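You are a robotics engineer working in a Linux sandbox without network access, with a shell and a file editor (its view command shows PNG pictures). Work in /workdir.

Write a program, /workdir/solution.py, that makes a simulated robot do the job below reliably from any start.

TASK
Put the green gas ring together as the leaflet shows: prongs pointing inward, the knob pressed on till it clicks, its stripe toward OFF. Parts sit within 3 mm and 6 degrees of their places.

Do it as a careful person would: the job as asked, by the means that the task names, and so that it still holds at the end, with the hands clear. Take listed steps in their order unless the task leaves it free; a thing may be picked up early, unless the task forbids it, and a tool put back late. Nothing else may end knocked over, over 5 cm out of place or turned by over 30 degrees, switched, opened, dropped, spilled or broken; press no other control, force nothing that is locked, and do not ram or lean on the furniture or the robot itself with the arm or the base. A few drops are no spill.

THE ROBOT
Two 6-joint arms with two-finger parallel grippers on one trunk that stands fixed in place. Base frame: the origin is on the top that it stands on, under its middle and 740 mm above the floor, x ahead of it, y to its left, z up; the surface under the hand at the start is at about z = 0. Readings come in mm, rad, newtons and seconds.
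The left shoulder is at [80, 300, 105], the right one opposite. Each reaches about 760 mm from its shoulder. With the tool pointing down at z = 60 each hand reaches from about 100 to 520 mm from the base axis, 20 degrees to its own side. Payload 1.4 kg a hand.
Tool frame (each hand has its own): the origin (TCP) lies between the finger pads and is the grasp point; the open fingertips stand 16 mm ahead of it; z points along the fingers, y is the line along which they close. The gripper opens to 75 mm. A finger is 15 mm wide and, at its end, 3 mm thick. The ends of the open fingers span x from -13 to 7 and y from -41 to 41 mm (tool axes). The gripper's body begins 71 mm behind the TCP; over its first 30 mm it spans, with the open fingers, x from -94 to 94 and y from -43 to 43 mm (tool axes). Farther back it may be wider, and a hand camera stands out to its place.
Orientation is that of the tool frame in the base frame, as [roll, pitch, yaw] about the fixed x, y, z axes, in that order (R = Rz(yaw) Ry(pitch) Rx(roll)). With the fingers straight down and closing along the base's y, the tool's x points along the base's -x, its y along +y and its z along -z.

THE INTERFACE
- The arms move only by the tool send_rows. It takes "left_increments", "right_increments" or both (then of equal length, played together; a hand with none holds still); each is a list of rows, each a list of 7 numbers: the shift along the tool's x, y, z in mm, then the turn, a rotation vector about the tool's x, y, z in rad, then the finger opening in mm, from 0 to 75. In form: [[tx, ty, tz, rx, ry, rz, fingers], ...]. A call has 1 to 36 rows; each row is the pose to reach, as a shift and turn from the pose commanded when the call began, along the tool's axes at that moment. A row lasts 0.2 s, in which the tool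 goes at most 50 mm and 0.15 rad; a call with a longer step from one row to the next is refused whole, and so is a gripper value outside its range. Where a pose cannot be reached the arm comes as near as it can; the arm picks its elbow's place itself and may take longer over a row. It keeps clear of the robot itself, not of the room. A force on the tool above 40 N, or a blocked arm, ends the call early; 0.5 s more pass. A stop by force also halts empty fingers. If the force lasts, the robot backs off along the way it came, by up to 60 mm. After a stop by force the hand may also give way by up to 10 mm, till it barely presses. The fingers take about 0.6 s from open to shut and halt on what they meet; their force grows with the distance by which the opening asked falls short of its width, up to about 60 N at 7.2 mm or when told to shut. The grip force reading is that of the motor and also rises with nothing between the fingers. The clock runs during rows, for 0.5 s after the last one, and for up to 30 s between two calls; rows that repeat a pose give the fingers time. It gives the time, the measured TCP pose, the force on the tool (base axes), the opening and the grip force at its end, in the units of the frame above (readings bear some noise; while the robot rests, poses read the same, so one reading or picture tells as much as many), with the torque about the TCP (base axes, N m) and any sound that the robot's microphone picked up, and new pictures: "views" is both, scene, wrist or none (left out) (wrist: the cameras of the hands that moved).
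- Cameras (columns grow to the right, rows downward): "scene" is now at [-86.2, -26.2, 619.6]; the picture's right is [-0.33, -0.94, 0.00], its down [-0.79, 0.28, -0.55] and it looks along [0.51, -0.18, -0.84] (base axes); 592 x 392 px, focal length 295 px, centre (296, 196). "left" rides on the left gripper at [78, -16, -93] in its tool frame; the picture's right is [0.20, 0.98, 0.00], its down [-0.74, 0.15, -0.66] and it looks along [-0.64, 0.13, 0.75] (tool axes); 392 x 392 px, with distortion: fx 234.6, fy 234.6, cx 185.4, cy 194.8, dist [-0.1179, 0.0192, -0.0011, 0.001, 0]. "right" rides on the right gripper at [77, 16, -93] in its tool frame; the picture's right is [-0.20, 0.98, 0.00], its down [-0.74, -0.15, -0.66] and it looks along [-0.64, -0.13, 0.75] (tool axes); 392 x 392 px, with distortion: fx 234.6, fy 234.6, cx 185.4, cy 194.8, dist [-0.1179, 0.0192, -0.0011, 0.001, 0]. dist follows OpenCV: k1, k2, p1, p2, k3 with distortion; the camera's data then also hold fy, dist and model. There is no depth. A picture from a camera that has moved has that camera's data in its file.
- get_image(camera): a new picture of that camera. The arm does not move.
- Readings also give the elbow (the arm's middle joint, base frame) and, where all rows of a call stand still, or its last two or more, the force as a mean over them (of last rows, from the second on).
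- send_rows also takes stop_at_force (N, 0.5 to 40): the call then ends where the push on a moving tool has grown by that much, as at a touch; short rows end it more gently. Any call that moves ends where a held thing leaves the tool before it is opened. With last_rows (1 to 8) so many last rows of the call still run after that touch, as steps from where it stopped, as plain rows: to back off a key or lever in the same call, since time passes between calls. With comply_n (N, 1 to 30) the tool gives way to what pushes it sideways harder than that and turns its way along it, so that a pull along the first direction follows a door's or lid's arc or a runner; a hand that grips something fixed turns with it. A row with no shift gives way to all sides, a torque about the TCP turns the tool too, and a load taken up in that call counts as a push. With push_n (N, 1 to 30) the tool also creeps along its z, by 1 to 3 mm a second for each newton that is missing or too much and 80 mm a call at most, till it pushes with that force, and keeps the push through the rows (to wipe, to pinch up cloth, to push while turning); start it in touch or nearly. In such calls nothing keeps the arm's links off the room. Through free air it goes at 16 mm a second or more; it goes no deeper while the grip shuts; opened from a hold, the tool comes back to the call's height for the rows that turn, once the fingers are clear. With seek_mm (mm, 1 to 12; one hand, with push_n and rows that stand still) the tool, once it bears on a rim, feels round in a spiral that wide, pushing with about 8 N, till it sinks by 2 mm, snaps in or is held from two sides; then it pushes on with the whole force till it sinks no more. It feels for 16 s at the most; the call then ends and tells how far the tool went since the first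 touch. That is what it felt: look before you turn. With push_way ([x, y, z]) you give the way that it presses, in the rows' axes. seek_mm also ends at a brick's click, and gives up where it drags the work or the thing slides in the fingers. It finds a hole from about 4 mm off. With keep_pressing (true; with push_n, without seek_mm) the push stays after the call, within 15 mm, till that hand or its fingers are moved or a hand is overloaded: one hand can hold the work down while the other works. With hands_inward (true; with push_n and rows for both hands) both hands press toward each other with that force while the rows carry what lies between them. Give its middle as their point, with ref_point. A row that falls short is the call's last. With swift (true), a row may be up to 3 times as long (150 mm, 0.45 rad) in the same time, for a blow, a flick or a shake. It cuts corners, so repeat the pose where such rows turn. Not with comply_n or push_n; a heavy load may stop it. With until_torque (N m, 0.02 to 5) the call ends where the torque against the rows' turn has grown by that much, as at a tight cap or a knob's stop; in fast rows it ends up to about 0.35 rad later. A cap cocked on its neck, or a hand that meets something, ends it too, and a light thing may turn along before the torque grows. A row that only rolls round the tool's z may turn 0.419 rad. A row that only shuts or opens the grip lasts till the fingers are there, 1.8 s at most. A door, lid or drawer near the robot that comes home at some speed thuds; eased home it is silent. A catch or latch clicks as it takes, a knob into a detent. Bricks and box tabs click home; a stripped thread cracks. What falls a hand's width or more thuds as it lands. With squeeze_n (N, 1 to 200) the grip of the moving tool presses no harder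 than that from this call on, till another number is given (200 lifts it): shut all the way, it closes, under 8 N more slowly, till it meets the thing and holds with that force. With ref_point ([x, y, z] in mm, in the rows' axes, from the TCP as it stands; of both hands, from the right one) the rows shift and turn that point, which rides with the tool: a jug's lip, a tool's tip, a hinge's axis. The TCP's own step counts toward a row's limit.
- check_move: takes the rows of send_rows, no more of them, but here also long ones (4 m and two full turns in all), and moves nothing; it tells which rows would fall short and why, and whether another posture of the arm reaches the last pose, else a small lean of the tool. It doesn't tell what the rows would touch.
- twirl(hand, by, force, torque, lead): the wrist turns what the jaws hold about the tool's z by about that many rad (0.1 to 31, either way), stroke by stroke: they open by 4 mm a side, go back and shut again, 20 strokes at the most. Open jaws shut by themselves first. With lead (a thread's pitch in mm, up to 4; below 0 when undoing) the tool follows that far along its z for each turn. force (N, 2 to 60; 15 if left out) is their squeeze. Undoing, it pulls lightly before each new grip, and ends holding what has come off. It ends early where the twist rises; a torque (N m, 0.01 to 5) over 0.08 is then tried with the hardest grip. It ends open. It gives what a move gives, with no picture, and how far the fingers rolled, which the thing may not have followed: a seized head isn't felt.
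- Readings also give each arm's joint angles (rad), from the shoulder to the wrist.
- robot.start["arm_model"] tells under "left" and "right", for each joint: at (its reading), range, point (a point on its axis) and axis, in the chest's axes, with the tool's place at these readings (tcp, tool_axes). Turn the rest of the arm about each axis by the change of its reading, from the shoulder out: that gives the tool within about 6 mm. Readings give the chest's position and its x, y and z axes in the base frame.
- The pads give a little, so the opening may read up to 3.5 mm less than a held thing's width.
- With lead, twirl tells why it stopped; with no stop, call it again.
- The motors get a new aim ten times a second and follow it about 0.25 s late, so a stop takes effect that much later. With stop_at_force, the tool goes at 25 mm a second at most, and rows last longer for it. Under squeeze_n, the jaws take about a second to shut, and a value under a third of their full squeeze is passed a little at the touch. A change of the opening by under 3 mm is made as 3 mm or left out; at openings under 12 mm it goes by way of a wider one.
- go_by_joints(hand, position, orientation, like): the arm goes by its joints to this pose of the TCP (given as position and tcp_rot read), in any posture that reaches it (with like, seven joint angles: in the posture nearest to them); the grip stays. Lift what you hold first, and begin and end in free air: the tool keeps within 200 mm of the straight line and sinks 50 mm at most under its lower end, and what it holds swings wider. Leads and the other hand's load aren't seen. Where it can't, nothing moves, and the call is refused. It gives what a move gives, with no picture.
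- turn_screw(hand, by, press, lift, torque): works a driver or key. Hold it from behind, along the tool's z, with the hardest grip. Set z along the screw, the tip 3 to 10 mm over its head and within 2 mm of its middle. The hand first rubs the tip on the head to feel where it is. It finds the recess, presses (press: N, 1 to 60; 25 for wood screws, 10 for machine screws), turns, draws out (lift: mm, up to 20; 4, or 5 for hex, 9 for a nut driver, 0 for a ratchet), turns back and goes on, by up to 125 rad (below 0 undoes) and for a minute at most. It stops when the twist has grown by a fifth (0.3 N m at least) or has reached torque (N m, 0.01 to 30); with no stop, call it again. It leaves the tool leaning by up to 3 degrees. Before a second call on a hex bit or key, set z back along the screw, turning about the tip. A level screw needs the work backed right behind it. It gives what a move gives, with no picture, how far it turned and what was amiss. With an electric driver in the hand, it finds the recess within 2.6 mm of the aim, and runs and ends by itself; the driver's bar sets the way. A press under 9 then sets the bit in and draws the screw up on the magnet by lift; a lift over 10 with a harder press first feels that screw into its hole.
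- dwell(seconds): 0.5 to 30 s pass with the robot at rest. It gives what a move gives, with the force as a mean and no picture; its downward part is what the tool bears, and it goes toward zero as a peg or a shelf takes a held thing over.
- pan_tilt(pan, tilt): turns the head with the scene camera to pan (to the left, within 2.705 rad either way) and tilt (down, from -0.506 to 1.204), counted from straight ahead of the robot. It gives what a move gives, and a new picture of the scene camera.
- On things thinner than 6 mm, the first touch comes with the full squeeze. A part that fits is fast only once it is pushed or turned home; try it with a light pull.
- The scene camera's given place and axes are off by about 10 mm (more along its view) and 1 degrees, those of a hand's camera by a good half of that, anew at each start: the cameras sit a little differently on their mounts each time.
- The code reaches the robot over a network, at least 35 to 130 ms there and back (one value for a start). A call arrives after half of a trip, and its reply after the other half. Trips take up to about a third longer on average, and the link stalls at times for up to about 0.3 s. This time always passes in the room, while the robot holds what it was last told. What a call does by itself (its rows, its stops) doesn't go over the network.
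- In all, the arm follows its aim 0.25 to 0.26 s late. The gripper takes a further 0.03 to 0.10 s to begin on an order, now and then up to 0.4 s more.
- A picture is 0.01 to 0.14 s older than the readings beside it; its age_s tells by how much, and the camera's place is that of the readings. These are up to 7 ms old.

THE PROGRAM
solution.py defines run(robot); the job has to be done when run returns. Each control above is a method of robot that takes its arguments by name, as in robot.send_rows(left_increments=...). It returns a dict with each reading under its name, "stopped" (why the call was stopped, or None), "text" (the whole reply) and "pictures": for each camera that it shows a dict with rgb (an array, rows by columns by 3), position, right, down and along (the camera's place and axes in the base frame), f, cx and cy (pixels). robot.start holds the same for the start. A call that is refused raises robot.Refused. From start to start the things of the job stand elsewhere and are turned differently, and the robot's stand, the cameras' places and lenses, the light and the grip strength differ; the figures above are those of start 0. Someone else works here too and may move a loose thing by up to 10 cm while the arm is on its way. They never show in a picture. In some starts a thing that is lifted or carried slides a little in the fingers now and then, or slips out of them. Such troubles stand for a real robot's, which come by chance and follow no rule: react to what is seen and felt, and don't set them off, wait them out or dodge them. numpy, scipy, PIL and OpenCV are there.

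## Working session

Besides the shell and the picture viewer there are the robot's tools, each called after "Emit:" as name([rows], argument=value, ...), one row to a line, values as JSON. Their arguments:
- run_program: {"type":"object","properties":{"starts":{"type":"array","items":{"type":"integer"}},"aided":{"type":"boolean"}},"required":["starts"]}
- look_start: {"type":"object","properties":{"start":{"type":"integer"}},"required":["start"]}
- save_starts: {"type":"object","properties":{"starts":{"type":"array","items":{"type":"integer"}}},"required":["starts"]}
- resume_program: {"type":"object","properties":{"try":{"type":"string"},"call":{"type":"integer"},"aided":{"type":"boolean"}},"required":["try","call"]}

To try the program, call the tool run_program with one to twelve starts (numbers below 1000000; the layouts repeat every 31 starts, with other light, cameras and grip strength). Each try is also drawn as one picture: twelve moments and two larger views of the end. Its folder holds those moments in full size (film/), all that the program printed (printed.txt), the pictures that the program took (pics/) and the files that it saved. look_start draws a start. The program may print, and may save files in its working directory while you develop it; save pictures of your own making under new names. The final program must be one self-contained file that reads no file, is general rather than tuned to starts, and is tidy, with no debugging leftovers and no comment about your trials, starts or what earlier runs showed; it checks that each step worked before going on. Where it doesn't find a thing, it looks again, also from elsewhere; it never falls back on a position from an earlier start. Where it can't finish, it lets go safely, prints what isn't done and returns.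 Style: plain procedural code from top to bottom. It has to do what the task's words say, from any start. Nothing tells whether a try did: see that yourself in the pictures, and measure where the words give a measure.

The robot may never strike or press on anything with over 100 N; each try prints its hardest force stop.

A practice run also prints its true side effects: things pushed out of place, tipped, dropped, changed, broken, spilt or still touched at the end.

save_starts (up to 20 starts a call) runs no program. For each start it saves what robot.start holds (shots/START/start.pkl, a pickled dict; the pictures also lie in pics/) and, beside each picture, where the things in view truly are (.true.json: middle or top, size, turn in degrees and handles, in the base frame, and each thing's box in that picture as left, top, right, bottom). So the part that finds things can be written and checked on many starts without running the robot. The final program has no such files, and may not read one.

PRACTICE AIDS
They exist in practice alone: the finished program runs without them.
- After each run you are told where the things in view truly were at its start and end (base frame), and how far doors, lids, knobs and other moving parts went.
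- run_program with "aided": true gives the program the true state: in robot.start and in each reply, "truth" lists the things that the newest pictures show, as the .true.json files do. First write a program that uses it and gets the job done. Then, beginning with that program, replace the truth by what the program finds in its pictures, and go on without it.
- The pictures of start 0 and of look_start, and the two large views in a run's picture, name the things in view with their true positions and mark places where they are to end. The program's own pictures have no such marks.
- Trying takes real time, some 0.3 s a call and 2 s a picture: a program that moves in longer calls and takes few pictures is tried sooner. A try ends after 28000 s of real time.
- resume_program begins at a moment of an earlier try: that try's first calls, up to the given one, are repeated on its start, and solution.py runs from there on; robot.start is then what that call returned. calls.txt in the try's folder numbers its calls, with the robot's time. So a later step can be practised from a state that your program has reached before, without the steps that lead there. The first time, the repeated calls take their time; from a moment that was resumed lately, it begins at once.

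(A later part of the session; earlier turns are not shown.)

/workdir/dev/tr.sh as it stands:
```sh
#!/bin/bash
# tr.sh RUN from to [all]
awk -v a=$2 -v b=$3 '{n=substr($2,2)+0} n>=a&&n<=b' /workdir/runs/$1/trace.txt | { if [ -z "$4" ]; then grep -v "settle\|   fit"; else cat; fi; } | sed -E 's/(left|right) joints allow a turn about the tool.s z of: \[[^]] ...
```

```bash
cd /workdir/src; cat l_find.py
```

```text
# ---------------------------------------------------------------------------
# Finding things: the head's camera suggests places, and a hand's camera confirms them
# ---------------------------------------------------------------------------

# Against the table, as logarithms: the least and most brightness, and the least and most of blue over red.
LOOKS = {"dish": (-1.3, -0.2, 0.15, 0.8), "ring": (-1.2, 0.3, -2.0, -0.45), "head": (-0.4, 0.6, -0.03, 0.12),
         "cap": (-1.5, -0.35, -0.06, 0.1), "knob": (-2.2, -0.45, -0.06, 0.12)}


def robot_balls(eye):
    """The mast and both arms with their loads, but for the limb that carries this camera."""
    balls = [(-30, 0, 0, 45)] + [(*apply(MAST, [-35, 0, z]), 50) for z in range(50, 400, 25) if eye]
    for hand in SIDE:
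        (shoulder, elbow, wrist, roller), T = links(hand, joints(hand))
        base = foot(hand) * [1, 1, 0]
        balls += [(*(base + [x, y, 0]), 16) for x in (-18, 0, 18) for y in range(-84, 85, 14)]
        balls += [(*p, 34) for p in np.linspace(base + 20 * UP, shoulder, 5)]
        balls += [(*p, r) for p, r in zip(np.linspace(shoulder, elbow, 12), np.linspace(34, 54, 12))]
        if hand != eye:
            balls += [(*p, 38) for p in [*np.linspace(elbow, wrist, 10), roller]]
            balls += [(*apply(T, ball[:3]), max(ball[3], 18)) for ball in carried_balls(hand)]
    return np.array(balls)


def beside_robot(shot, camera):
    mask, balls = np.zeros(shot["rgb"].shape[:2], np.uint8), robot_balls(shot.get("hand"))
    for X, radius in zip(apply(inv(camera), balls[:, :3]), balls[:, 3]):
        if X[2] > max(radius, 0.45 * norm(X)):
            cv2.circle(mask, tuple(project(shot, X).round().astype(int)), int(radius * shot["f"] / X[2]), 1, -1)
    return mask == 0


def close_shot(hand):
    shot = without_load(snap(hand))
    return dict(shot, camera=camera_of(shot), free=shot["free"] & beside_robot(shot, camera_of(shot)))


def survey():
    """Pictures of the whole table from the hands and the head, with the arms folded, each time another way, and then upright."""
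    folded, shots = folded_posture((OUTWARD, 0.0, -0.6, 0.6)[now["surveys"] % 4]), []
    now["surveys"] += 1
    for postures in ([folded], [folded_posture(BACKWARD), upright_posture(BACKWARD)]):
        for hand, q in product(SIDE, postures):
            rest(hand, q)
        shots = shots or [close_shot(hand) for hand in SIDE]
        for pan in (-0.75, 0.0, 0.75):
            shot = dict(call("pan_tilt", pan=pan, tilt=0.95)["pictures"]["scene"])
            shot["camera"] = pose(shot["position"], np.array([shot["right"], shot["down"], shot["along"]]).T)
            shots.append(dict(shot, free=beside_robot(shot, shot["camera"])))
    return shots[::-1]


def look_at(point, distance=240, along=np.zeros(3)):
    """A picture of a point from the nearest hand that can see it, each time from somewhere else; or None."""
    now["looks"] += 1
    for hand in sorted(SIDE, key=lambda h: norm(point - foot(h)) + 200 * (h in now["held"])):
        if viewpoints(hand, point, distance):
            park(other(hand))
            calibrate(hand)
            if any(travel(hand, q) for q in viewpoints(hand, point, distance, now["looks"], along)[:8]):
                return close_shot(hand)
    return None


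def look_at_site(name, site):
    """A close picture of a part's site; a prong is seen face on."""
    T = in_room(site)
    return look_at(apply(T, [0, 0, 20]), 190, T[:3, 1] * (name in PRONGS))


def calibrate(hand):
    """Learns the camera's mount from the fingers, and the joints' offsets from unlike views of the stove."""
    if hand in now["calibrated"]:
        return
    forget_arm(hand)
    for opening in (20, 75):
        set_fingers(hand, opening)
        sight_fingers(snap(hand))
    seen = []
    for q in viewpoints(hand, apply(where("stove"), [-20, 0, 60]), 210, now["looks"]):
        if len(seen) < 3 and all(abs(q[5] - p[5]) > 0.6 for p in seen) and travel(hand, q):
            see_base(snap(hand), "stove", afresh=True)
            seen.append(q)
    now["calibrated"].add(hand)


def settled_fit(shot, shape, T, covariance):
    """The fit of a shape near T (base frame), with its pose put back flat on the table."""
    fit = locate(shot, shape, inv(shot["camera"]) @ T, covariance, tries=3)
    if fit:
        U = shot["camera"] @ fit["pose"]
        eye, middle = shot["camera"][:3, 3], U[:3, 3]
        fit["place"] = flat(*(eye + (middle - eye) * eye[2] / (eye[2] - middle[2]))[:2], yaw_of(U))
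    return fit


def stove_in(shot, thorough):
    """The stove's fit in a picture from the head, or None. It is sought near what looks green, or all over the table."""
    centre, radius = np.array([300.0, 0.0]), 700
    if not thorough:
        places = grid_round(centre, radius, 6) + 30 * UP
        X = apply(inv(shot["camera"]), places)
        u, v = project(shot, X[in_picture(shot, X)]).round().astype(int).T
        red, green, blue = np.log(shot["rgb"][v, u] + 4.0).T
        greens = places[in_picture(shot, X)][(green - red > 0.3) & (green - blue > 0) & (green - blue < 0.4)]
        if (greens[:, 0] < 600).sum() < 8:
            return None
        centre, radius = np.median(greens[greens[:, 0] < 600], axis=0), 230
    found = scan(shot, loaded("stove"), centre, radius, np.arange(-75, 76, 5) * DEG, 6)
    fits = [settled_fit(shot, loaded("stove"), T, spread(8, 8, 8, 1.5, 1.5, 3)) for _, T in found]
    return max([fit for fit in fits if fit and fit["share"] > 0.5], key=evidence, default=None)


def evidence(fit):
    return fit["share"] * min(fit["amount"], 120)


def find_stove():
    """Finds the stove and, the first time, what stands round it."""
    shots = survey()
    fits = [fit for shot in shots if (fit := stove_in(shot, False))] or [fit for shot in shots if (fit := stove_in(shot, True))]
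    if not fits:
        raise Lost("stove")
    T = max(fits, key=evidence)["place"]
    trace("  stove", [int(100 * f["share"]) for f in fits])
    note("stove", T)
    suppose("stove", T, on_table(14, 2))
    if "frame" not in room:
        room.update(frame=T, back=150)
        obstacles["leaflet"] = leaning_box(T @ pose([135, 0, 0]), -330, 330)
        find_leaflet(shots, 25)
        for names in (["rack"], list(LOOKS)):
            for _, name, place in best_apart([s for shot in shots for s in spot(shot, names, T[:3, 3], 560)]):
                note(name, place)
        widen_fence()
    now["lost"].discard("stove")
    if shot := look_at(apply(T, [-20, 0, 60])):
        see_base(shot, "stove", afresh=True)


def apart_from(shot, names):
    """The same picture with the pixels of these things left out."""
    covers = [covered(shot, shape_of(name), inv(shot["camera"]) @ where(name), 2) for name in names]
    return dict(shot, free=shot["free"] & ~np.any(covers, axis=0))


def find_leaflet(shots, pad):
    """Makes the leaflet behind the stove an obstacle, if one of these pictures shows it."""
    stove, found = where("stove"), []
    for shot in shots:
        shot = apart_from(shot, [name for name in things if name in obstacles and name != "leaflet"])
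        for score, T in scan(shot, BASES["leaflet"], apply(stove, [190, 0, 0]), 190, yaw_of(stove) + np.arange(-18, 19, 3) * DEG, 6)[:2]:
            fit = settled_fit(shot, BASES["leaflet"], T, spread(5, 5, 6, 1, 1, 2))
            if fit and score + fit["share"] > 0.88:
                found.append((score + fit["share"], fit["place"]))
    if found:
        T = max(found, key=lambda f: f[0])[1]
        trace("  leaflet", T[:2, 3])
        things["leaflet"] = dict(pose=T, on=None)
        obstacles["leaflet"] = leaning_box(T @ pose([-pad, 0, 0]), -210 - pad, 210 + pad)
        room["back"] = (inv(room["frame"]) @ T)[0, 3]
    widen_fence()
    return bool(found)


def measure_leaflet():
    """Takes a closer look at the leaflet."""
    T = where("leaflet") if "leaflet" in things else where("stove") @ pose([190, 0, 0])
    for _ in range(3):
        shot = look_at(apply(T, [20, -50, 45]), 320)
        if shot and find_leaflet([shot], 8):
            break
    now["lost"].discard("leaflet")


def widen_fence():
    """Sets the fence round all places that the kit has been seen at."""
    room["kit"] += [apply(where(name), circle(radius_of(name), 0, 8)) for name in things if name in obstacles and name != "leaflet"]
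    sideways = apply(inv(room["frame"]), np.vstack(room["kit"]))[:, 1]
    fence(room["frame"], room["back"], min(sideways.min(), -300), max(sideways.max(), 300))


def unlikeness(shot, name, T):
    """How far the colours on and round a part at T (camera frame) are from those of that part on the bare table."""
    body = covered(shot, shape_of(name), T, 0).astype(np.uint8)
    size = np.sqrt(body.sum())
    inside = ~widened(1 - body, 1) & shot["free"]
    around = widened(body, int(3 + size / 6)) & ~widened(body, int(2 + size / 20)) & shot["free"]
    if inside.sum() < 0.4 * body.sum() or around.sum() < 8:
        return 1.0
    colours = np.log(shot["rgb"] + 4.0)
    table = np.median(colours[around], axis=0)
    part, near = np.median(colours[inside], axis=0) - table, colours[around] - table
    darkest, brightest, reddest, bluest = LOOKS[name]

    def beyond(value, low, high):
        return max(low - value, value - high, 0)

    return (0.6 * np.mean((np.abs(near.mean(1)) > 0.25) | (np.ptp(near, axis=1) > 0.12))
            + 0.3 * beyond(part.mean(), darkest, brightest) + 2 * beyond(part[2] - part[0], reddest, bluest)
            + 2 * beyond(table[0] - table[2], -0.14, 0.18))


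def shown(shot, shape, fit):
    """How much a fit counts: less if much of the shape is out of sight."""
    return min(1, 0.3 + fit["amount"] / visible_edges(shot, shape, fit["pose"], cropped=False)["weight"].sum())


def spot(shot, names, centre, radius):
    """(rating, name, pose) for the places where a picture seems to show one of these things on the table."""
    shot = apart_from(shot, [name for name, site in things.items() if name in obstacles and name not in names
                             and site["on"] not in names and (name not in LOOKS or site["on"])])
    fixed = [obstacles[name] for name in ("stove", "leaflet", "wall", "mast's foot", *SIDE)]
    found = []
    for name in names:
        shape = loaded(name) if name == "rack" else shape_of(name)
        yaws, step = {"rack": (np.arange(0, 360, 12), 8), "knob": (np.arange(0, 360, 45), 4)}.get(name, ([0], 4))
        for _, T in scan(shot, shape, centre, radius, np.multiply(yaws, DEG), step):
            fit = settled_fit(shot, shape, T, spread(step, step, 4, 1, 1, 180 / len(yaws) if len(yaws) > 1 else 0.1))
            if fit and name == "knob" and turned_round(shot, fit["pose"]):
                fit = settled_fit(shot, shape, fit["place"] @ pose(R=rz(np.pi)), spread(2, 2, 4, 1, 1, 8))
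            if fit and gaps(fit["place"][None, :3, 3] + 30 * UP, 0, fixed).min() > -25:
                rating = fit["share"] * shown(shot, shape, fit)
                found.append((rating - (unlikeness(shot, name, fit["pose"]) if name in LOOKS else 0), name, fit["place"]))
    return sorted([sighting for sighting in found if sighting[0] > 0.25], key=lambda sighting: -sighting[0])


def best_apart(sightings):
    """The best sighting of each thing, where no better one of another thing lies."""
    best = []
    for rating, name, T in sorted(sightings, key=lambda sighting: -sighting[0]):
        if all(name != n and norm((T - U)[:3, 3]) > 0.9 * (radius_of(name) + radius_of(n)) for _, n, U in best):
            best.append((rating, name, T))
    return best


def rivals(name):
    """The things that are looked for together, so that none is taken for another."""
    held = [h["name"] for h in now["held"].values()]
    return [name] if name == "rack" else [n for n in LOOKS if n not in held and (n == name or not on_stove(n))]


def places_to_look(name):
    """Where it was last; what new pictures suggest; what the arms hide from the head; and then all round the stove."""
    stove, last = where("stove")[:3, 3], now["last place"].get(name)
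    if last is not None:
        yield from (last, last)
    shots = survey()
    sightings = [s for shot in shots for s in spot(shot, rivals(name), stove, 620)]
    yield from [T[:3, 3] for rating, n, T in best_apart(sightings) if n == name and rating > 0.4]
    eye = shots[0]["camera"][:3, 3]
    hidden_places = [eye + (foot(hand) * [1, 1, 0] + z * UP - eye) * eye[2] / (eye[2] - z) for hand in SIDE for z in (150, 350)]
    places = [p for p in hidden_places if norm(p - stove) < 560] + [T[:3, 3] for _, n, T in sightings if n == name][:4]
    places += sorted(grid_round(stove, 520, 170), key=lambda p: norm(p - (stove if last is None else last)))
    for i, place in enumerate(places):
        if gaps(place[None], 0, [obstacles["wall"]])[0] > 80 and all(norm(place - p) > 60 for p in places[:i]):
            yield place


def found_at(name, site):
    """Looks for a part at a site on the stove."""
    for _ in range(2):
        shot = look_at_site(name, site)
        fit = shot and see_placed(shot, name, site)
        if fit and fit["share"] > 0.42 and norm(fit["miss"][:2]) < 4 and fit["miss"][2] < 10:
            now["lost"].discard(name)
            note(name, site["pose"], site["on"])
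            check_placed(name, shot)
            return True
    return False


def find(name):
    """Searches for the rack or a loose part till a hand's camera shows it clearly."""
    if name in ORDER[:4] and norm((now["last place"].get(name, np.inf) - where("stove")[:3, 3])[:2]) < 25:
        if found_at(name, dict(pose=kind_of(name)["seats"][0], on="stove")):
            return
    for place in places_to_look(name):
        for _ in range(3):
            shot = look_at(place)
            sightings = best_apart(spot(shot, rivals(name), place, 260)) if shot else []
            trace("  spot", name, " ".join(f"{n} {r:.2f}" for r, n, _ in sightings))
            for rating, n, T in sightings:
                if rating > 0.46 and (n == name or n not in things or norm((where(n) - T)[:3, 3]) < 140):
                    note(n, T)
                    now["lost"].discard(n)
            if name not in now["lost"]:
                return widen_fence()
            place = next((T[:3, 3] for _, n, T in sightings if n == name), None)
            if place is None:
                break
    raise Setback(f"the {name} is nowhere to be seen")


# ---------------------------------------------------------------------------
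# Finding a prong that may lie anyhow, by its dark outline in pictures from several sides
# ---------------------------------------------------------------------------

PRONG_MIDDLE = np.array([4.0, 0.0, 42.0])
PRONG_POINTS = np.array([(x, 0, z) for x, z in product(np.arange(-8, 50, 5.3), np.arange(2.5, 68, 5.25))
                         if cv2.pointPolygonTest(np.float32(PRONG_OUTLINE), (x, z), True) > 1]) - PRONG_MIDDLE


def iron_map(shot):
    """1 where a picture is about as dark and colourless as the fingers, 0 where a known thing explains that, else -1."""
    colours = np.log(cv2.GaussianBlur(shot["rgb"].astype(np.float32), (0, 0), 0.7) + 10)
    fingers = above_gripper() & covered(shot, fingers_shape(shot["opening"]), inv(mount(shot["hand"])), 0)
    dark, usual = (np.median(colours[pixels], axis=0) for pixels in (fingers, shot["free"]))
    iron = np.clip(((dark + usual).mean() / 2 - colours.mean(2)) / 0.15, -1, 1)
    iron = np.minimum(iron, np.clip((0.2 - np.ptp(colours - dark, axis=2)) / 0.06, -1, 1))
    for name in set(things) & set(obstacles) - {"stove", "rack", "dish"}:
        iron[covered(shot, shape_of(name), inv(shot["camera"]) @ where(name), 4) & (iron > 0)] = 0
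    return np.float32(iron * shot["free"])


def iron_at(shot, iron, points):
    return cv2.remap(iron, np.float32(project(shot, apply(inv(shot["camera"]), points))), None, cv2.INTER_LINEAR)


def outlined_prongs(shots, place):
    """Unlike poses near a place in which a prong covers much iron in all these pictures and sinks into nothing."""
    rng, maps, height_over = np.random.default_rng(0), [iron_map(shot) for shot in shots], relief("", pose(place))
    grid = grid_round(place, 150, 4)[:, None] + np.arange(2, 130, 4)[:, None] * UP
    seeds = grid[sum(iron_at(shot, cv2.dilate(iron, np.ones((3, 3))), grid) for shot, iron in zip(shots, maps)) > 1.5]
    seeds = seeds[height_over(seeds) > -10]
    if len(seeds) < 10:
        return []

    def rate(middles, turns, blur):
        R = turns.as_matrix()
        points, total = middles[:, None] + PRONG_POINTS @ R.transpose(0, 2, 1), 0
        for shot, iron in zip(shots, maps):
            facing = np.abs((R[:, :, 1] * unit(middles - shot["camera"][:3, 3])).sum(1))
            total += (0.3 + facing) * np.maximum(iron_at(shot, cv2.GaussianBlur(iron, (0, 0), blur), points).mean(1), -0.5)
        return total + 0.15 * np.clip(height_over(points.reshape(-1, 3)), -10, 0).reshape(len(R), -1).mean(1)

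    middles, turns = rng.choice(seeds, 30000), Rotation.random(30000, rng)
    for keep, size in ((600, 4), (300, 3), (150, 2), (80, 1.4), (60, 1), (40, 0.6)):
        best = np.argsort(-rate(middles, turns, size))[:keep].repeat(30)
        jitter = size * rng.normal(size=(len(best), 6)) * (np.arange(len(best)) % 30 > 0)[:, None]
        middles, turns = middles[best] + jitter[:, :3], Rotation.from_rotvec(2.5 * DEG * jitter[:, 3:]) * turns[best]
        best = np.arange(0, len(best), 30) + rate(middles, turns, size).reshape(-1, 30).argmax(1)
        middles, turns = middles[best], turns[best]
    ratings, chosen = rate(middles, turns, 1), []
    for i in np.argsort(-ratings)[:(ratings > 0.5).sum()]:
        if all(norm(middles[i] - middles[j]) + 40 * (turns[i] * turns[j].inv()).magnitude() > 8 for j in chosen):
            chosen.append(i)
    trace("  outlined", len(seeds), ratings[chosen[:5]])
    return [pose(middles[i], turns[i].as_matrix()) @ pose(-PRONG_MIDDLE) for i in chosen[:5]]


def measured_prong(shots, T):
    """How well the edges in these pictures agree with a prong near T, and the pose that they give together."""
    shape, noise = moved(shape_of("prong"), pose(-PRONG_MIDDLE)), spread(1.3, 1.3, 1.3, 1, 1, 1)
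    T = T @ pose(PRONG_MIDDLE)
    stove = apply(where("stove") @ pose(-UP), BASES["stove"]["triangles"])
    for size in (4, 3, 2, 1.3):
        fits = [locate(shot, shape, inv(shot["camera"]) @ T, spread(*[size] * 6), [apply(inv(shot["camera"]), stove)], 3)
                for shot in shots]
        information, pull = np.linalg.inv(spread(*[3 * size] * 6)), np.zeros(6)
        for shot, fit in zip(shots, fits):
            if fit and fit["share"] > 0.3:
                weight = fit["information"] @ np.linalg.inv(np.eye(6) + noise @ fit["information"])
                information, pull = information + weight, pull + weight @ twist_to(T, shot["camera"] @ fit["pose"])
        T = nudge(T, np.linalg.solve(information, pull))
    merits = [fit["merit"] * shown(shot, shape, fit) if fit else 0 for shot, fit in zip(shots, fits)]
    trace("  measured", np.array(merits), T[:3, 3], T[2, :3])
    return np.mean(merits), T @ pose(-PRONG_MIDDLE)


def note_prong(name, T):
    """Records a prong as standing in a slot or socket, or else as lying at T."""
    now["lost"].discard(name)
    for site in free_sites():
        miss = twist_to(in_room(site), T)
        if norm(miss[:3]) < 9 and norm(miss[3:]) < 12 * DEG:
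            note(name, site["pose"], site["on"])
            return check_placed(name, None)
    normal, middle = T[:3, 1] * np.sign(T[2, 1]), apply(T, PRONG_MIDDLE)
    for height in np.add((0, PLATE_TOP), PRONG_THICKNESS / 2):
        if normal[2] > np.cos(5 * DEG) and abs(middle[2] - height) < 5:
            T = pose([*middle[:2], height], rot(np.cross(normal, UP)) @ T[:3, :3]) @ pose(-PRONG_MIDDLE)
    note(name, T)


def prong_near(name, place):
    """The merit and pose of the likeliest prong in new pictures of a place."""
    height = PLATE_TOP * (gaps(place[None], 0, [obstacles["stove"]])[0] < 10)
    obstacles[name, "perhaps"] = box(pose(place), [-70, -70, 0], [70, 70, height + 65])
    shots = [look_at(place + (height + 15) * UP, 230, rz(now["looks"] * 60 * DEG)[:, 0]) for _ in range(3)]
    shots = [shot for shot in shots if shot]
    found = [measured_prong(shots, T) for T in outlined_prongs(shots, place)] if len(shots) > 1 else []
    return max(found, key=lambda f: f[0], default=(0, None))


def find_prong(name):
    """Searches outward from where it was last; a doubtful find gets more looks, aimed right at it."""
    last = now["last place"][name]
    for place in [last, *sorted(grid_round(last, 260, 170), key=lambda p: norm(p - last))[1:]]:
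        found = [prong_near(name, place)]
        while len(found) < 3 and 0.25 < found[-1][0] < 0.66:
            found.append(prong_near(name, apply(found[-1][1], PRONG_MIDDLE) * [1, 1, 0]))
        merit, T = max(found, key=lambda f: f[0])
        if merit > 0.37:
            return note_prong(name, T)
    raise Hopeless(f"the {name} has fallen out of sight")
```

```bash
cd /workdir; W=150 dev/tr.sh 034_start218 97 135 | head -120; ls runs/034_start218; grep -h "placed knob" runs/03[234]*/trace.txt | cut -c1-110 | head -50
```

```text
828 #99   outlined 1327 [3.06 3.04 2.89 2.88 2.87]
828 #99   measured [0.86 0.75 0.82] [259.2  287.38   3.93] [-0.01  1.   -0.  ]
828 #99   measured [0.59 0.56 0.54] [259.05 287.91   2.25] [ 0.27  0.96 -0.1 ]
828 #99   measured [0.86 0.76 0.82] [259.08 287.3    4.1 ] [-0.02  1.   -0.  ]
828 #99   measured [0.61 0.45 0.48] [260.66 290.31  -1.06] [ 0.36  0.92 -0.11]
828 #99   measured [0.86 0.76 0.82] [259.08 287.3    4.11] [-0.02  1.   -0.  ]
828 #99 PRONG at [259.3 305.3   3.9] 90 [-0.02  1.   -0.  ] ([266.0, 296.0, 3.0], 90)
854 #100 LEG prong 2 left 6.68 90 21.60 None [127. 650.]
866 #102 grip prong 2 [ 3.3  -0.21  0.24  0.32  1.18  0.15]
870 #103 grip prong 2 [ 0.08  0.69 -0.11  0.04  0.1  -0.11]
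875 #104    true [-3.9 12.4 17.6] [  7.2 -12.3  -4.3] 91 -118.00 21.00
875 #104    held prong 2 0.78 0.79
884 #105    true [17.2 29.5 20.5] [10.4 -9.9 -6.2] 89 88.00 21.00
884 #105    held prong 2 0.86 0.86
892 #105 press [-0.1, 0.7, 4.4]
909 #108   outlined 1823 [3.5  3.48 3.42 3.38 3.34]
909 #108   measured [0.89 0.78 0.81] [ 84.77 648.85   6.25] [-0.01  1.    0.01]
909 #108   measured [0.9  0.77 0.81] [ 84.75 648.75   6.43] [-0.01  1.    0.01]
909 #108   measured [0.9  0.77 0.81] [ 84.76 648.74   6.45] [-0.01  1.    0.01]
909 #108   measured [0.51 0.8  0.65] [ 84.85 646.3    8.51] [-0.26  0.96  0.1 ]
909 #108   measured [0.9  0.77 0.81] [ 84.76 648.75   6.42] [-0.    1.    0.01]
909 #108 PRONG at [ 92.8 632.6   6.3] 89 [-0.    1.    0.01] ([104.0, 622.0, 3.0], 90)
923 #109 LEG prong 2 left 6.00 60 21.60 stove [ 62. -62.]
956 #114 grip prong 2 [-0.52  1.32  0.48 -0.83  0.02 -0.08]
960 #115    true [10.9 30.7 31.7] [ 12.6 -10.6  -6.1] 91 88.00 21.20
960 #115    held prong 2 0.75 0.85
960 #115 SLID prong 2 [-0.07  4.6   0.13  5.51 -0.18  0.5 ]
969 #116    true [ 7.5  6.6 13.7] [  5.4 -13.6  -1. ] 4 -45.00 21.20
969 #116    held prong 2 0.89 0.90
969 #116 align prong 2 [ 1.8   5.26 47.46  0.71  0.72  0.  ]
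978 #117    true [ 7.2  4.7 13.3] [  6.3 -15.5  -0.8] 4 -46.00 21.20
978 #117    held prong 2 0.90 0.90
978 #117 align prong 2 [ 0.04  2.1  27.6   0.41 -0.43 -0.37]
982 #118    true [ 7.2  5.4 13.2] [  5.7 -15.2  -0.7] 5 -45.00 21.20
982 #118    held prong 2 0.91 0.91
982 #118 align prong 2 [ 0.5   0.84 19.05  0.24 -0.24 -0.17]
987 #118 sink prong 2 [-1.11 -2.79 14.01 -1.15  0.54  0.09]
987 #119    true [ 6.8  5.  13. ] [  6.  -15.5  -0.3] 6 -45.00 21.20
987 #119    held prong 2 0.91 0.91
987 #119 after prong 2 [-1.47 -2.84 14.74 -1.26  0.89  0.08]
994 #120    true [ 7.4  4.9 13.6] [  6.3 -15.4  -0.9] 4 -45.00 21.20
994 #120    held prong 2 0.91 0.91
994 #120 align prong 2 [ 0.13 -0.36 28.29  0.56 -0.28 -0.08]
998 #121    true [ 7.2  4.6 13.2] [  6.4 -15.8  -0.6] 4 -45.00 21.20
998 #121    held prong 2 0.91 0.91
998 #121 align prong 2 [-0.38  0.18 18.92  0.24 -0.24  0.02]
1003 #121 sink prong 2 [-2.37 -3.18 14.16 -1.1   0.69  0.13]
1003 #122    true [ 7.   5.9 13.4] [  5.6 -14.7  -0.5] 6 -45.00 21.20
1003 #122    held prong 2 0.91 0.91
1003 #122 after prong 2 [-1.3  -2.92 14.65 -1.07  0.91  0.25]
1010 #123    true [ 7.4  4.7 13.6] [  6.5 -15.5  -0.8] 4 -45.00 21.20
1010 #123    held prong 2 0.91 0.91
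1010 #123 align prong 2 [-0.93 -1.03 28.95  0.56 -0.08  0.02]
1014 #124    true [ 7.2  4.4 13.4] [  6.6 -15.7  -0.8] 5 -45.00 21.20
1014 #124    held prong 2 0.91 0.91
1014 #124 align prong 2 [-0.23 -1.31 21.01 -0.2  -0.16 -0.02]
1019 #124 sink prong 2 [-2.6  -2.69 13.85 -1.1   0.59 -0.13]
1019 #125    true [ 7.   4.8 13.1] [  6.2 -15.6  -0.4] 6 -45.00 21.20
1019 #125    held prong 2 0.91 0.91
1019 #125 after prong 2 [ 0.17 -2.42 14.48 -1.25  0.67 -0.11]
1026 #126    true [ 7.6  5.1 13.7] [  6.3 -15.1  -1.1] 4 -45.00 21.20
1026 #126    held prong 2 0.90 0.90
1026 #126 align prong 2 [ 0.85 -0.51 27.69  0.59  0.03  0.09]
1038 #127    true [ 7.1  5.  13.7] [  6.5 -15.1  -0.7] 5 -45.00 21.20
1038 #127    held prong 2 0.91 0.92
1038 #127 align prong 2 [ 0.93 -0.02 19.14  0.03 -0.13  0.06]
1043 #127 sink prong 2 [-1.11 -2.9  14.16 -1.07  0.6   0.07]
1043 #128    true [ 7.   5.1 13.4] [  6.2 -15.2  -0.5] 6 -45.00 21.20
1043 #128    held prong 2 0.90 0.90
1043 #128 after prong 2 [-4.03 -2.5  14.78 -1.13  0.76  0.05]
1050 #129    true [ 7.2  5.  13.2] [  6.1 -15.4  -0.6] 4 -45.00 21.20
1050 #129    held prong 2 0.90 0.90
1050 #129 align prong 2 [-3.96 -1.71 30.21  0.16 -0.05 -0.01]
1058 #130    true [ 6.7  4.5 13.5] [  6.8 -15.4  -0.3] 4 -46.00 21.20
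1058 #130    held prong 2 0.92 0.91
1058 #130 align prong 2 [-0.13  0.75 18.62  0.21 -0.21 -0.26]
1063 #130 sink prong 2 [-0.29 -0.84 12.16 -0.49  0.2   0.02]
1068 #130 sink prong 2 [-0.14 -4.54 11.38 -2.22  0.31  0.56]
1068 #131    true [ 6.8  4.3 11.7] [  5.9 -16.7   0.2] 2 -44.00 21.20
1068 #131    held prong 2 0.87 0.94
1068 #131 SLID prong 2 [ 0.07  3.51 -0.27  3.73 -0.18 -0.34]
1068 #131 after prong 2 [-0.39  1.52 12.49  1.24  0.25  0.31]
1075 #132    true [ 7.9  5.8 12.9] [  6.1 -14.3  -1.1] 2 -45.00 21.20
1075 #132    held prong 2 0.92 0.92
1075 #132 align prong 2 [ 1.19  3.57 25.57  1.37 -0.03  0.19]
1080 #133    true [ 7.5  5.6 13.2] [  6.6 -14.   -1. ] 3 -45.00 21.20
1080 #133    held prong 2 0.92 0.92
1080 #133 align prong 2 [-0.5   0.07 19.64  0.13  0.08 -0.02]
1085 #133 sink prong 2 [-1.43 -2.64 14.01 -0.81  0.71  0.22]
1085 #134    true [ 7.2  4.6 11.6] [  6.4 -15.6  -0.1] 4 -45.00 21.20
1085 #134    held prong 2 0.93 0.93
1085 #134 after prong 2 [-2.42 -4.15 14.59 -0.84  0.85  0.17]
1091 #134 SETBACK the prong 2 does not go into its place
1106 #135    true [13.2 21.1 26.3] [ 6.7 -8.6 -4.8] 86 42.00 21.20
1106 #135    held prong 2 0.86 0.88
1118 #135 press [-0.4, 0.9, 4.6]
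calls.txt
film
film.png
log.pkl
pics
printed.txt
solution.py
trace.txt
1226 #148 placed knob 0.79 125 [-0.07 -0.45  1.07 -0.07 -0.27 -0.17]
966 #123 placed knob 0.87 128 [-0.17 -0.31  0.41  0.08  0.2   0.92]
906 #123 placed knob 0.91 123 [-0.3  -0.59  0.73 -0.25  0.25  0.49]
1442 #162 placed knob 0.76 40 [ 0.25  0.25  0.34  0.28 -0.23  0.13]
984 #134 placed knob 0.81 125 [-0.07 -0.38  1.05  0.11 -0.11  0.41]
1294 #171 placed knob 0.87 81 [-0.26 -0.17  0.51 -0.05 -0.05  0.58]
768 #111 placed knob 0.93 107 [ 0.02 -0.51  0.8   0.12  0.13  0.7 ]
820 #121 placed knob 0.88 105 [ 0.04 -0.16  0.3  -0.36 -0.2   0.15]
1280 #166 placed knob 0.87 147 [-0.23 -0.28  1.01 -0.16  0.23 -2.23]
1139 #137 placed knob 0.89 85 [-0.49 -0.7  -0.16 -0.16 -0.09 -0.32]
855 #117 placed knob 0.77 41 [ 0.44  0.41  0.58 -0.18  0.03 -0.65]
1311 #166 placed knob 0.84 141 [-0.09 -0.78  1.9  -0.02  0.06  1.13]
1056 #133 placed knob 0.92 111 [-0.24  0.08  0.17  0.37  0.31  1.39]
1816 #226 placed knob 0.91 117 [-0.23 -0.83  1.04 -0.32 -0.01  0.41]
1193 #144 placed knob 0.89 71 [ 0.12 -0.18  0.3  -0.09 -0.07 -0.46]
1293 #159 placed knob 0.82 50 [-0.15  0.2   0.11  0.31 -0.08 -0.7 ]
1151 #138 placed knob 0.90 42 [-0.65  0.08  0.48 -0.32  0.3   0.35]
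849 #115 placed knob 0.88 57 [ 0.1   0.07  0.14 -0.31 -0.36  0.47]
1244 #145 placed knob 0.90 138 [-0.34 -1.    0.79 -0.44  0.26  0.98]
1338 #152 placed knob 0.91 111 [ 0.09 -0.03 -1.06 -1.74 -0.39  2.02]
1184 #138 placed knob 0.77 101 [ 0.07  0.15  0.59  0.5  -0.44  1.05]
908 #114 placed knob 0.93 108 [-0.2  -0.25  0.65 -0.4   0.18  0.33]
1026 #127 placed knob 0.88 93 [-0.08  0.15 -0.04 -0.24 -0.22  0.14]
```

```bash
cd /workdir/src; grep -n "trace(" *.py | cut -c1-110; echo; awk 'length>120' *.py | wc -l; awk 'length>130 {print FILENAME": "FNR": "length}' *.py | wc -l; python3 -c "import pyflakes" ; python3 -c "import pycodestyle"; python3 -c "import black"; python3 --version
```

```text
k_a_prong.py:81:    trace("   swing", np.log(steady.sum()), np.log(swung.sum()), SWINGS.reshape(3, -1)[:, gaus
k_a_prong.py:84:        trace("SWUNG", twist_to(held["gripped"], held["pose"]))
k_a_prong.py:111:    trace("   prong", slid, strayed, swung, held["sure"])
k_hand.py:28:        trace("     settle", miss, now["sag"][hand] / DEG * [1, 1, 1, DEG, DEG, DEG], leeway(join
k_hand.py:123:    trace("   held", held["name"], *[f["share"] if f else None for f in (fit, slid)])
k_hand.py:125:        trace("SLID", held["name"], twist_to(inv(mount(hand)) @ held["pose"], slid["pose"]))
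k_hand.py:176:        trace("grip", name, off)
k_hand.py:250:    trace("FELT", slid, held["slid"])
k_hand.py:264:        trace("align", held["name"], miss)
k_hand.py:283:    trace("press", now["reading"]["text"].split("\n"), reading(hand, "contact_force"))
k_hand.py:299:            trace("DRAG", name, hand, hold[:3, 3], hold[2, :3], shift)
k_hand.py:324:        trace("sink", held["name"], miss)
k_hand.py:331:                trace("after", "knob", np.zeros(6))
k_hand.py:337:    trace("after", held["name"], miss)
k_hand.py:373:    trace("placed", name, fit["share"], int(fit["amount"]), fit["miss"])
l_find.py:125:    trace("  stove", [int(100 * f["share"]) for f in fits])
l_find.py:158:        trace("  leaflet", T[:2, 3])
l_find.py:282:            trace("  spot", name, " ".join(f"{n} {r:.2f}" for r, n, _ in sightings))
l_find.py:348:    trace("  outlined", len(seeds), ratings[chosen[:5]])
l_find.py:367:    trace("  measured", np.array(merits), T[:3, 3], T[2, :3])
m_run.py:37:        trace("LEG", name, leg["hand"], leg["cost"], round(-np.arcsin(leg['grip']['pose'][2,0])/DE
m_run.py:91:    trace("knob", shot and see_placed(shot, "knob", things["knob"]) and "")
m_run.py:160:            trace("SETBACK", setback)

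78
18
Python 3.13.15Traceback (most recent call last):
  File "<string>", line 1, in <module>
    import pyflakes
ModuleNotFoundError: No module named 'pyflakes'
Traceback (most recent call last):
  File "<string>", line 1, in <module>
    import pycodestyle
ModuleNotFoundError: No module named 'pycodestyle'
Traceback (most recent call last):
  File "<string>", line 1, in <module>
    import black
ModuleNotFoundError: No module named 'black'
```

```bash
cd /workdir/src; awk 'length>120 && !/trace\(/ {print FILENAME":"FNR": "$0}' *.py
```

```text
d_shapes.py:38:     return joined([turned([(12.3, 0, 0.3, 0), (12.3, 14.1, 0, 0), (27, 14.1, 0.5, 0), (27, 25, 1, 0), (18.1, 25, 0.5, 0),
d_shapes.py:55:     disc = turned([(16.8, 0, 1, -1)] + [(16.8 - 1.5 * a, 11.2 - 1.5 * b, 1, -1) for a, b in rounding] + [(0, 11.2, 0, -1)], 32)
d_shapes.py:79:     board = loft([oblong(-33.4, 33.4, 77.1, z) for z in (0, 8.8)] + [level(np.zeros((8, 2)), 8.8)], [0, 0], [0.3, 0.5, 0], 3)
d_shapes.py:88:         return loft([level(outline, z), level(np.tile(np.mean(outline, axis=0), (len(outline), 1)), z)], [tone], [1, 0], 4)
d_shapes.py:90:     sheet = loft([oblong(0, 297, 210, 0), oblong(0, 297, 210, 0.5), level(np.tile([150, 0], (8, 1)), 0.5)], [0, 0], [0, 1, 0], 8)
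d_shapes.py:91:     drawings = [[(12, -162), (77, -162), (77, -108), (12, -108)], [(12, -2), (46, -47), (60, -47), (76, -2), (47, 51), (33, 51)]]
d_shapes.py:92:     return moved(joined([sheet] + [patch(outline, 1, -1) for outline in drawings], mix=GREY), pose(R=ry(LEAFLET_LEAN - np.pi / 2)))
e_fit.py:38:     inside = (X[..., 2] > 30) & (norm(X[..., :2]) < 1.5 * X[..., 2]) & (u > 2) & (v > 2) & (u < width - 3) & (v < height - 3)
e_fit.py:213:     """Tries a shape all over the table within a radius. Gives (agreement, pose) for the best places, apart from each other."""
g_room.py:41:             obstacles[side, layer] = box(frame @ pose([0, edge + s * (start + 500), 0]), [-900, -500, 0], [900, 500, height])
g_room.py:79:     points = np.vstack([apply(T, balls[:, :3]), np.linspace(elbow, wrist, 5), roller]) + [*belief["mean"][SHIFT[hand]], 0]
g_room.py:84:     """How far the gripper and forearm are from where the robot would stop them for its upper arm, the pedestals and the mast."""
g_room.py:95: BODY = [box(flat(*foot(hand)[:2]), [-x, -y, 0], [x, y, z]) for x, y, z in ((14, 80, 54), (17, 17, 135)) for hand in SIDE]
h_move.py:125:     return higher if leeway(higher) > 0.03 else q - np.array([0, mm / max(norm((T[:3, 3] - foot(hand))[:2]), 200), 0, 0, 0, 0])
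h_move.py:153:         balls += [shape_balls(now["held"][hand]["shape"], now["held"][hand]["pose"] @ pose(-slid * UP)) for slid in (0, 12)]
h_move.py:158:     """Ways to a posture that keep 20 mm from everything, or gain that gap as they leave their ends; short ones first."""
h_move.py:182:     return any(in_reach(hand, way + aims) for way in islice(ways(hand, raised(hand, joints_for(hand, poses[0]), 25)), 2))
j_plan.py:25:     "dish": kind(dish_shape(), grips(0, 24, 3, 26, (0, 180), frame=pose([0, 60.6, 6], rx(-14 * DEG))), 17, [pose([0, 0, 56.8])]),
j_plan.py:28:                  + grips(7, 20, 8.3, 24, (0, 180), (0, 15, -15, -27), cost=6, frame=pose([0, 22.6, 0])), 6, [pose([0, 0, 86.5])]),
j_plan.py:30:     "prong": kind(prong_shape(), [grip for turn, x in ((0, 1), (180, 4.5)) for grip in grips(30, 46, PRONG_THICKNESS, 30, [turn], x=x)
j_plan.py:42:              for grip in grips(-6, 45, PRONG_THICKNESS, 20, (0, 180), [0], cost=2 + abs(z - 42) / 8, frame=pose([1, 0, z], ry(angle * DEG)))]
j_plan.py:44:               for grip in grips(-2.4, 25, LEG_WIDTH, 38, (-90, 90), (-37, -30, -18, 0, 18, 30, 37), cost=4 + (42 - z) / 8,
j_plan.py:58:     """Records where a thing is: at T but for a miss. T is in the frame of the stove or rack that it is on, else in the base frame."""
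j_plan.py:104:     shape = joined([BASES[base]] + [moved(shape_of(n), t["pose"]) for n, t in things.items() if t["on"] == base and n != but],
j_plan.py:117:     near = [n for n in things if n not in (name, "leaflet") and n in obstacles and gaps(T[None, :3, 3], 0, [obstacles[n]])[0] < 150]
j_plan.py:162:                 result[-1].append((1.5 * strain + strain ** 3 + 8 / gap + 20 / fold + 0.05 * q[5] ** 2 + shunned(hand, q), turn))
j_plan.py:184:     takes, leaves = (np.array([[found[0][0] if found else np.inf for found in option[k]] for option in options]) for k in (0, 1))
j_plan.py:194:     """Poses at some roomy places among the kit, near a point, where a part can be left, to be taken with another hand or grip."""
j_plan.py:199:     for gap, p in sorted(places, key=lambda place: norm(place[1] - middle) + 400 * (place[0] < 30) - 5 * min(place[0], 30)):
j_plan.py:213:     """The part, the next site on its way to its seat and the legs that lead there, or None. A fallen prong may be stood anywhere."""
j_plan.py:233:     """The hands, tool poses and shifts with which the shut fingertips can drag a fallen prong to more room; good ones first."""
j_plan.py:239:         takeable = blocked < 0.4 and any(any(stances(hand, name, dict(pose=pose(shift) @ T, on=None), ODD_GRIPS, 1)) for hand in SIDE)
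j_plan.py:242:         pokes = [poke for poke, fits in zip(POKES, stances(hand, name, dict(pose=pose(spot), on=None), POKES, 0.3)) if fits]
j_plan.py:245:             found += [(max(stage[0][0] for stage in fits) + poke["cost"] - rating, hand, pose(spot) @ poke["pose"], shift)
j_plan.py:258:     """The same for the prongs, which may stop at any free slot or socket; the socket that is hardest to serve comes first."""
j_plan.py:260:     options = [all_stances(name, things[name], grips) for name in PRONGS] + [all_stances("prong", site, grips) for site in free]
k_a_prong.py:5: # Ways to sit: how far it has slid down and strayed along its arm, in mm, and by how many degrees it has swung round the pads.
k_a_prong.py:12:     """The log odds that corner k of the prong lies at these x and z in the frame T (camera frame); zero if it is hidden.
k_a_prong.py:21:     across = across[~hidden(apply(lowered, [(corner[0], y, corner[1]) for y in across]), apply(lowered, shape_of("prong")["triangles"]))]
k_a_prong.py:30:     uv, ways = project(shot, X), [np.diff(project(shot, apply(lowered, [(p[0], 0, p[1]) for p in (corner, end)])), axis=0) for end in ends]
k_a_prong.py:42:              * steps[:, 2] / (steps[:, 2] + 4 * inside.var(2).sum(2).mean(0) + 100) * steps[:, 2] / (steps.max(1) + 1e-6))
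k_a_prong.py:55:     shot = dict(shot, free=above_gripper(), fingers=fingers["triangles"], smooth=smooth, iron=np.median(smooth[on_fingers], axis=0))
k_a_prong.py:77:     """Takes a prong of known length to have swung if the picture speaks clearly for that, and counts pictures that fit nothing."""
k_a_prong.py:79:     priors = bell(SWINGS[0] / 1.5, SWINGS[1], SWINGS[2] / 1.5), bell(SWINGS[0] / 1.8, SWINGS[1] / 2, SWINGS[2] / 12) * (abs(SWINGS[2]) > 4)
k_a_prong.py:91:     """Updates where the prong sits in the fingers, over a seat (camera frame). What has been felt there outweighs pictures."""
k_hand.py:17:         aims.append(forward(hand, q - (-1) ** i * strength * swing * np.clip(fold_gap(hand, q, span(hand)) / 15, 0.4, 1)))
k_hand.py:22:     """Brings a point of the tool to its place at T with a dying shiver, and learns the sag. False if it stays far off."""
k_hand.py:46:         fit = locate(shot, loaded("rack"), inv(camera_of(shot)) @ T @ pose([0, y, 0]), spread(6, 6, 4, 1, 1, 2.5), tries=2)
k_hand.py:53:     """Where the stove or the rack is, as this picture shows it. If that is ill known, its own edges have to show clearly."""
k_hand.py:118:     """Fits the held part where it was in the fingers and farther off; it has slid if that explains the picture better."""
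k_hand.py:122:     fit, slid = (locate(shot, held["shape"], inv(mount(hand)) @ held["pose"], covariance, blockers) for covariance in (doubt, wide))
k_hand.py:128:         held.update(pose=mount(hand) @ fit["pose"], doubt=np.linalg.inv(np.linalg.inv(doubt) + 0.5 * fit["information"]))
k_hand.py:150:         elif not travel(hand, raised(hand, joints_for(hand, near), 35), [aim_for(hand, T) for T in (near, inward @ hold)]):
k_hand.py:190:                                     slid=0.0, sure=True, felt=False, looks=0, unseen=0, loosened=0.0 if source["on"] else 8.0)
k_hand.py:204:     """Whether a prong has slid far or no longer shows where it should, so that it may have swung right round in the fingers."""
k_hand.py:237:     """Shivers the held part from one point in the seat's frame to another; gives how far from the seat the readings have it."""
k_hand.py:253:         held.update(pose=held["gripped"] @ pose(-slid * UP), felt=True, looks=0, loosened=held["loosened"] + max(slid, 0))
k_hand.py:268:         elif abs(miss[2] - low) < 4 and norm(miss[:2]) < 1.2 + 0.3 * look and norm(miss[3:] * [1, 1, 0.5]) < (0.7 + 0.2 * look) * DEG:
k_hand.py:288:     """Drags a fallen prong into the open with the shut fingertips pressed on it. False if there is no way to do that."""
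k_hand.py:295:         if travel(hand, raised(hand, joints_for(hand, near), 35), [aim_for(hand, T) for T in (near, hold, pose(shift) @ hold)]):
k_hand.py:318:     """Shivers the part into its seat, and presses the knob till it clicks. False if it stays on the rim or does not click."""
k_hand.py:367:     fit = locate(shot, shape_of(name), base @ site["pose"], spread(2, 2, 3, 3, 3, 0.1 if kind_of(name)["round"] else 4), blockers)
k_hand.py:370:     if name in PRONGS and (wedged := locate(shot, shape_of(name), base @ site["pose"] @ WEDGED, spread(2, 1.5, 3, 2, 4, 2), blockers)):
l_find.py:39:     """Pictures of the whole table from the hands and the head, with the arms folded, each time another way, and then upright."""
l_find.py:98:     """The stove's fit in a picture from the head, or None. It is sought near what looks green, or all over the table."""
l_find.py:121:     fits = [fit for shot in shots if (fit := stove_in(shot, False))] or [fit for shot in shots if (fit := stove_in(shot, True))]
l_find.py:152:         for score, T in scan(shot, BASES["leaflet"], apply(stove, [190, 0, 0]), 190, yaw_of(stove) + np.arange(-18, 19, 3) * DEG, 6)[:2]:
l_find.py:178:     room["kit"] += [apply(where(name), circle(radius_of(name), 0, 8)) for name in things if name in obstacles and name != "leaflet"]
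l_find.py:224:                 found.append((rating - (unlikeness(shot, name, fit["pose"]) if name in LOOKS else 0), name, fit["place"]))
l_find.py:252:     hidden_places = [eye + (foot(hand) * [1, 1, 0] + z * UP - eye) * eye[2] / (eye[2] - z) for hand in SIDE for z in (150, 350)]
l_find.py:305:     """1 where a picture is about as dark and colourless as the fingers, 0 where a known thing explains that, else -1."""
l_find.py:334:             total += (0.3 + facing) * np.maximum(iron_at(shot, cv2.GaussianBlur(iron, (0, 0), blur), points).mean(1), -0.5)
l_find.py:358:         fits = [locate(shot, shape, inv(shot["camera"]) @ T, spread(*[size] * 6), [apply(inv(shot["camera"]), stove)], 3)
m_run.py:12:                 "lost": {"stove", "leaflet", "rack", *LOOKS}, "last place": {}, "searched": set(), "looks": 0, "surveys": 0,
m_run.py:42:     """Prongs that are astray come first. One that the fingers cannot get round is dragged clear, or else waits for the others."""
m_run.py:61:                  for found in stances(hand, held["name"], site, [dict(held["grip"], pose=inv(held["pose"]))], 0) if found]
```

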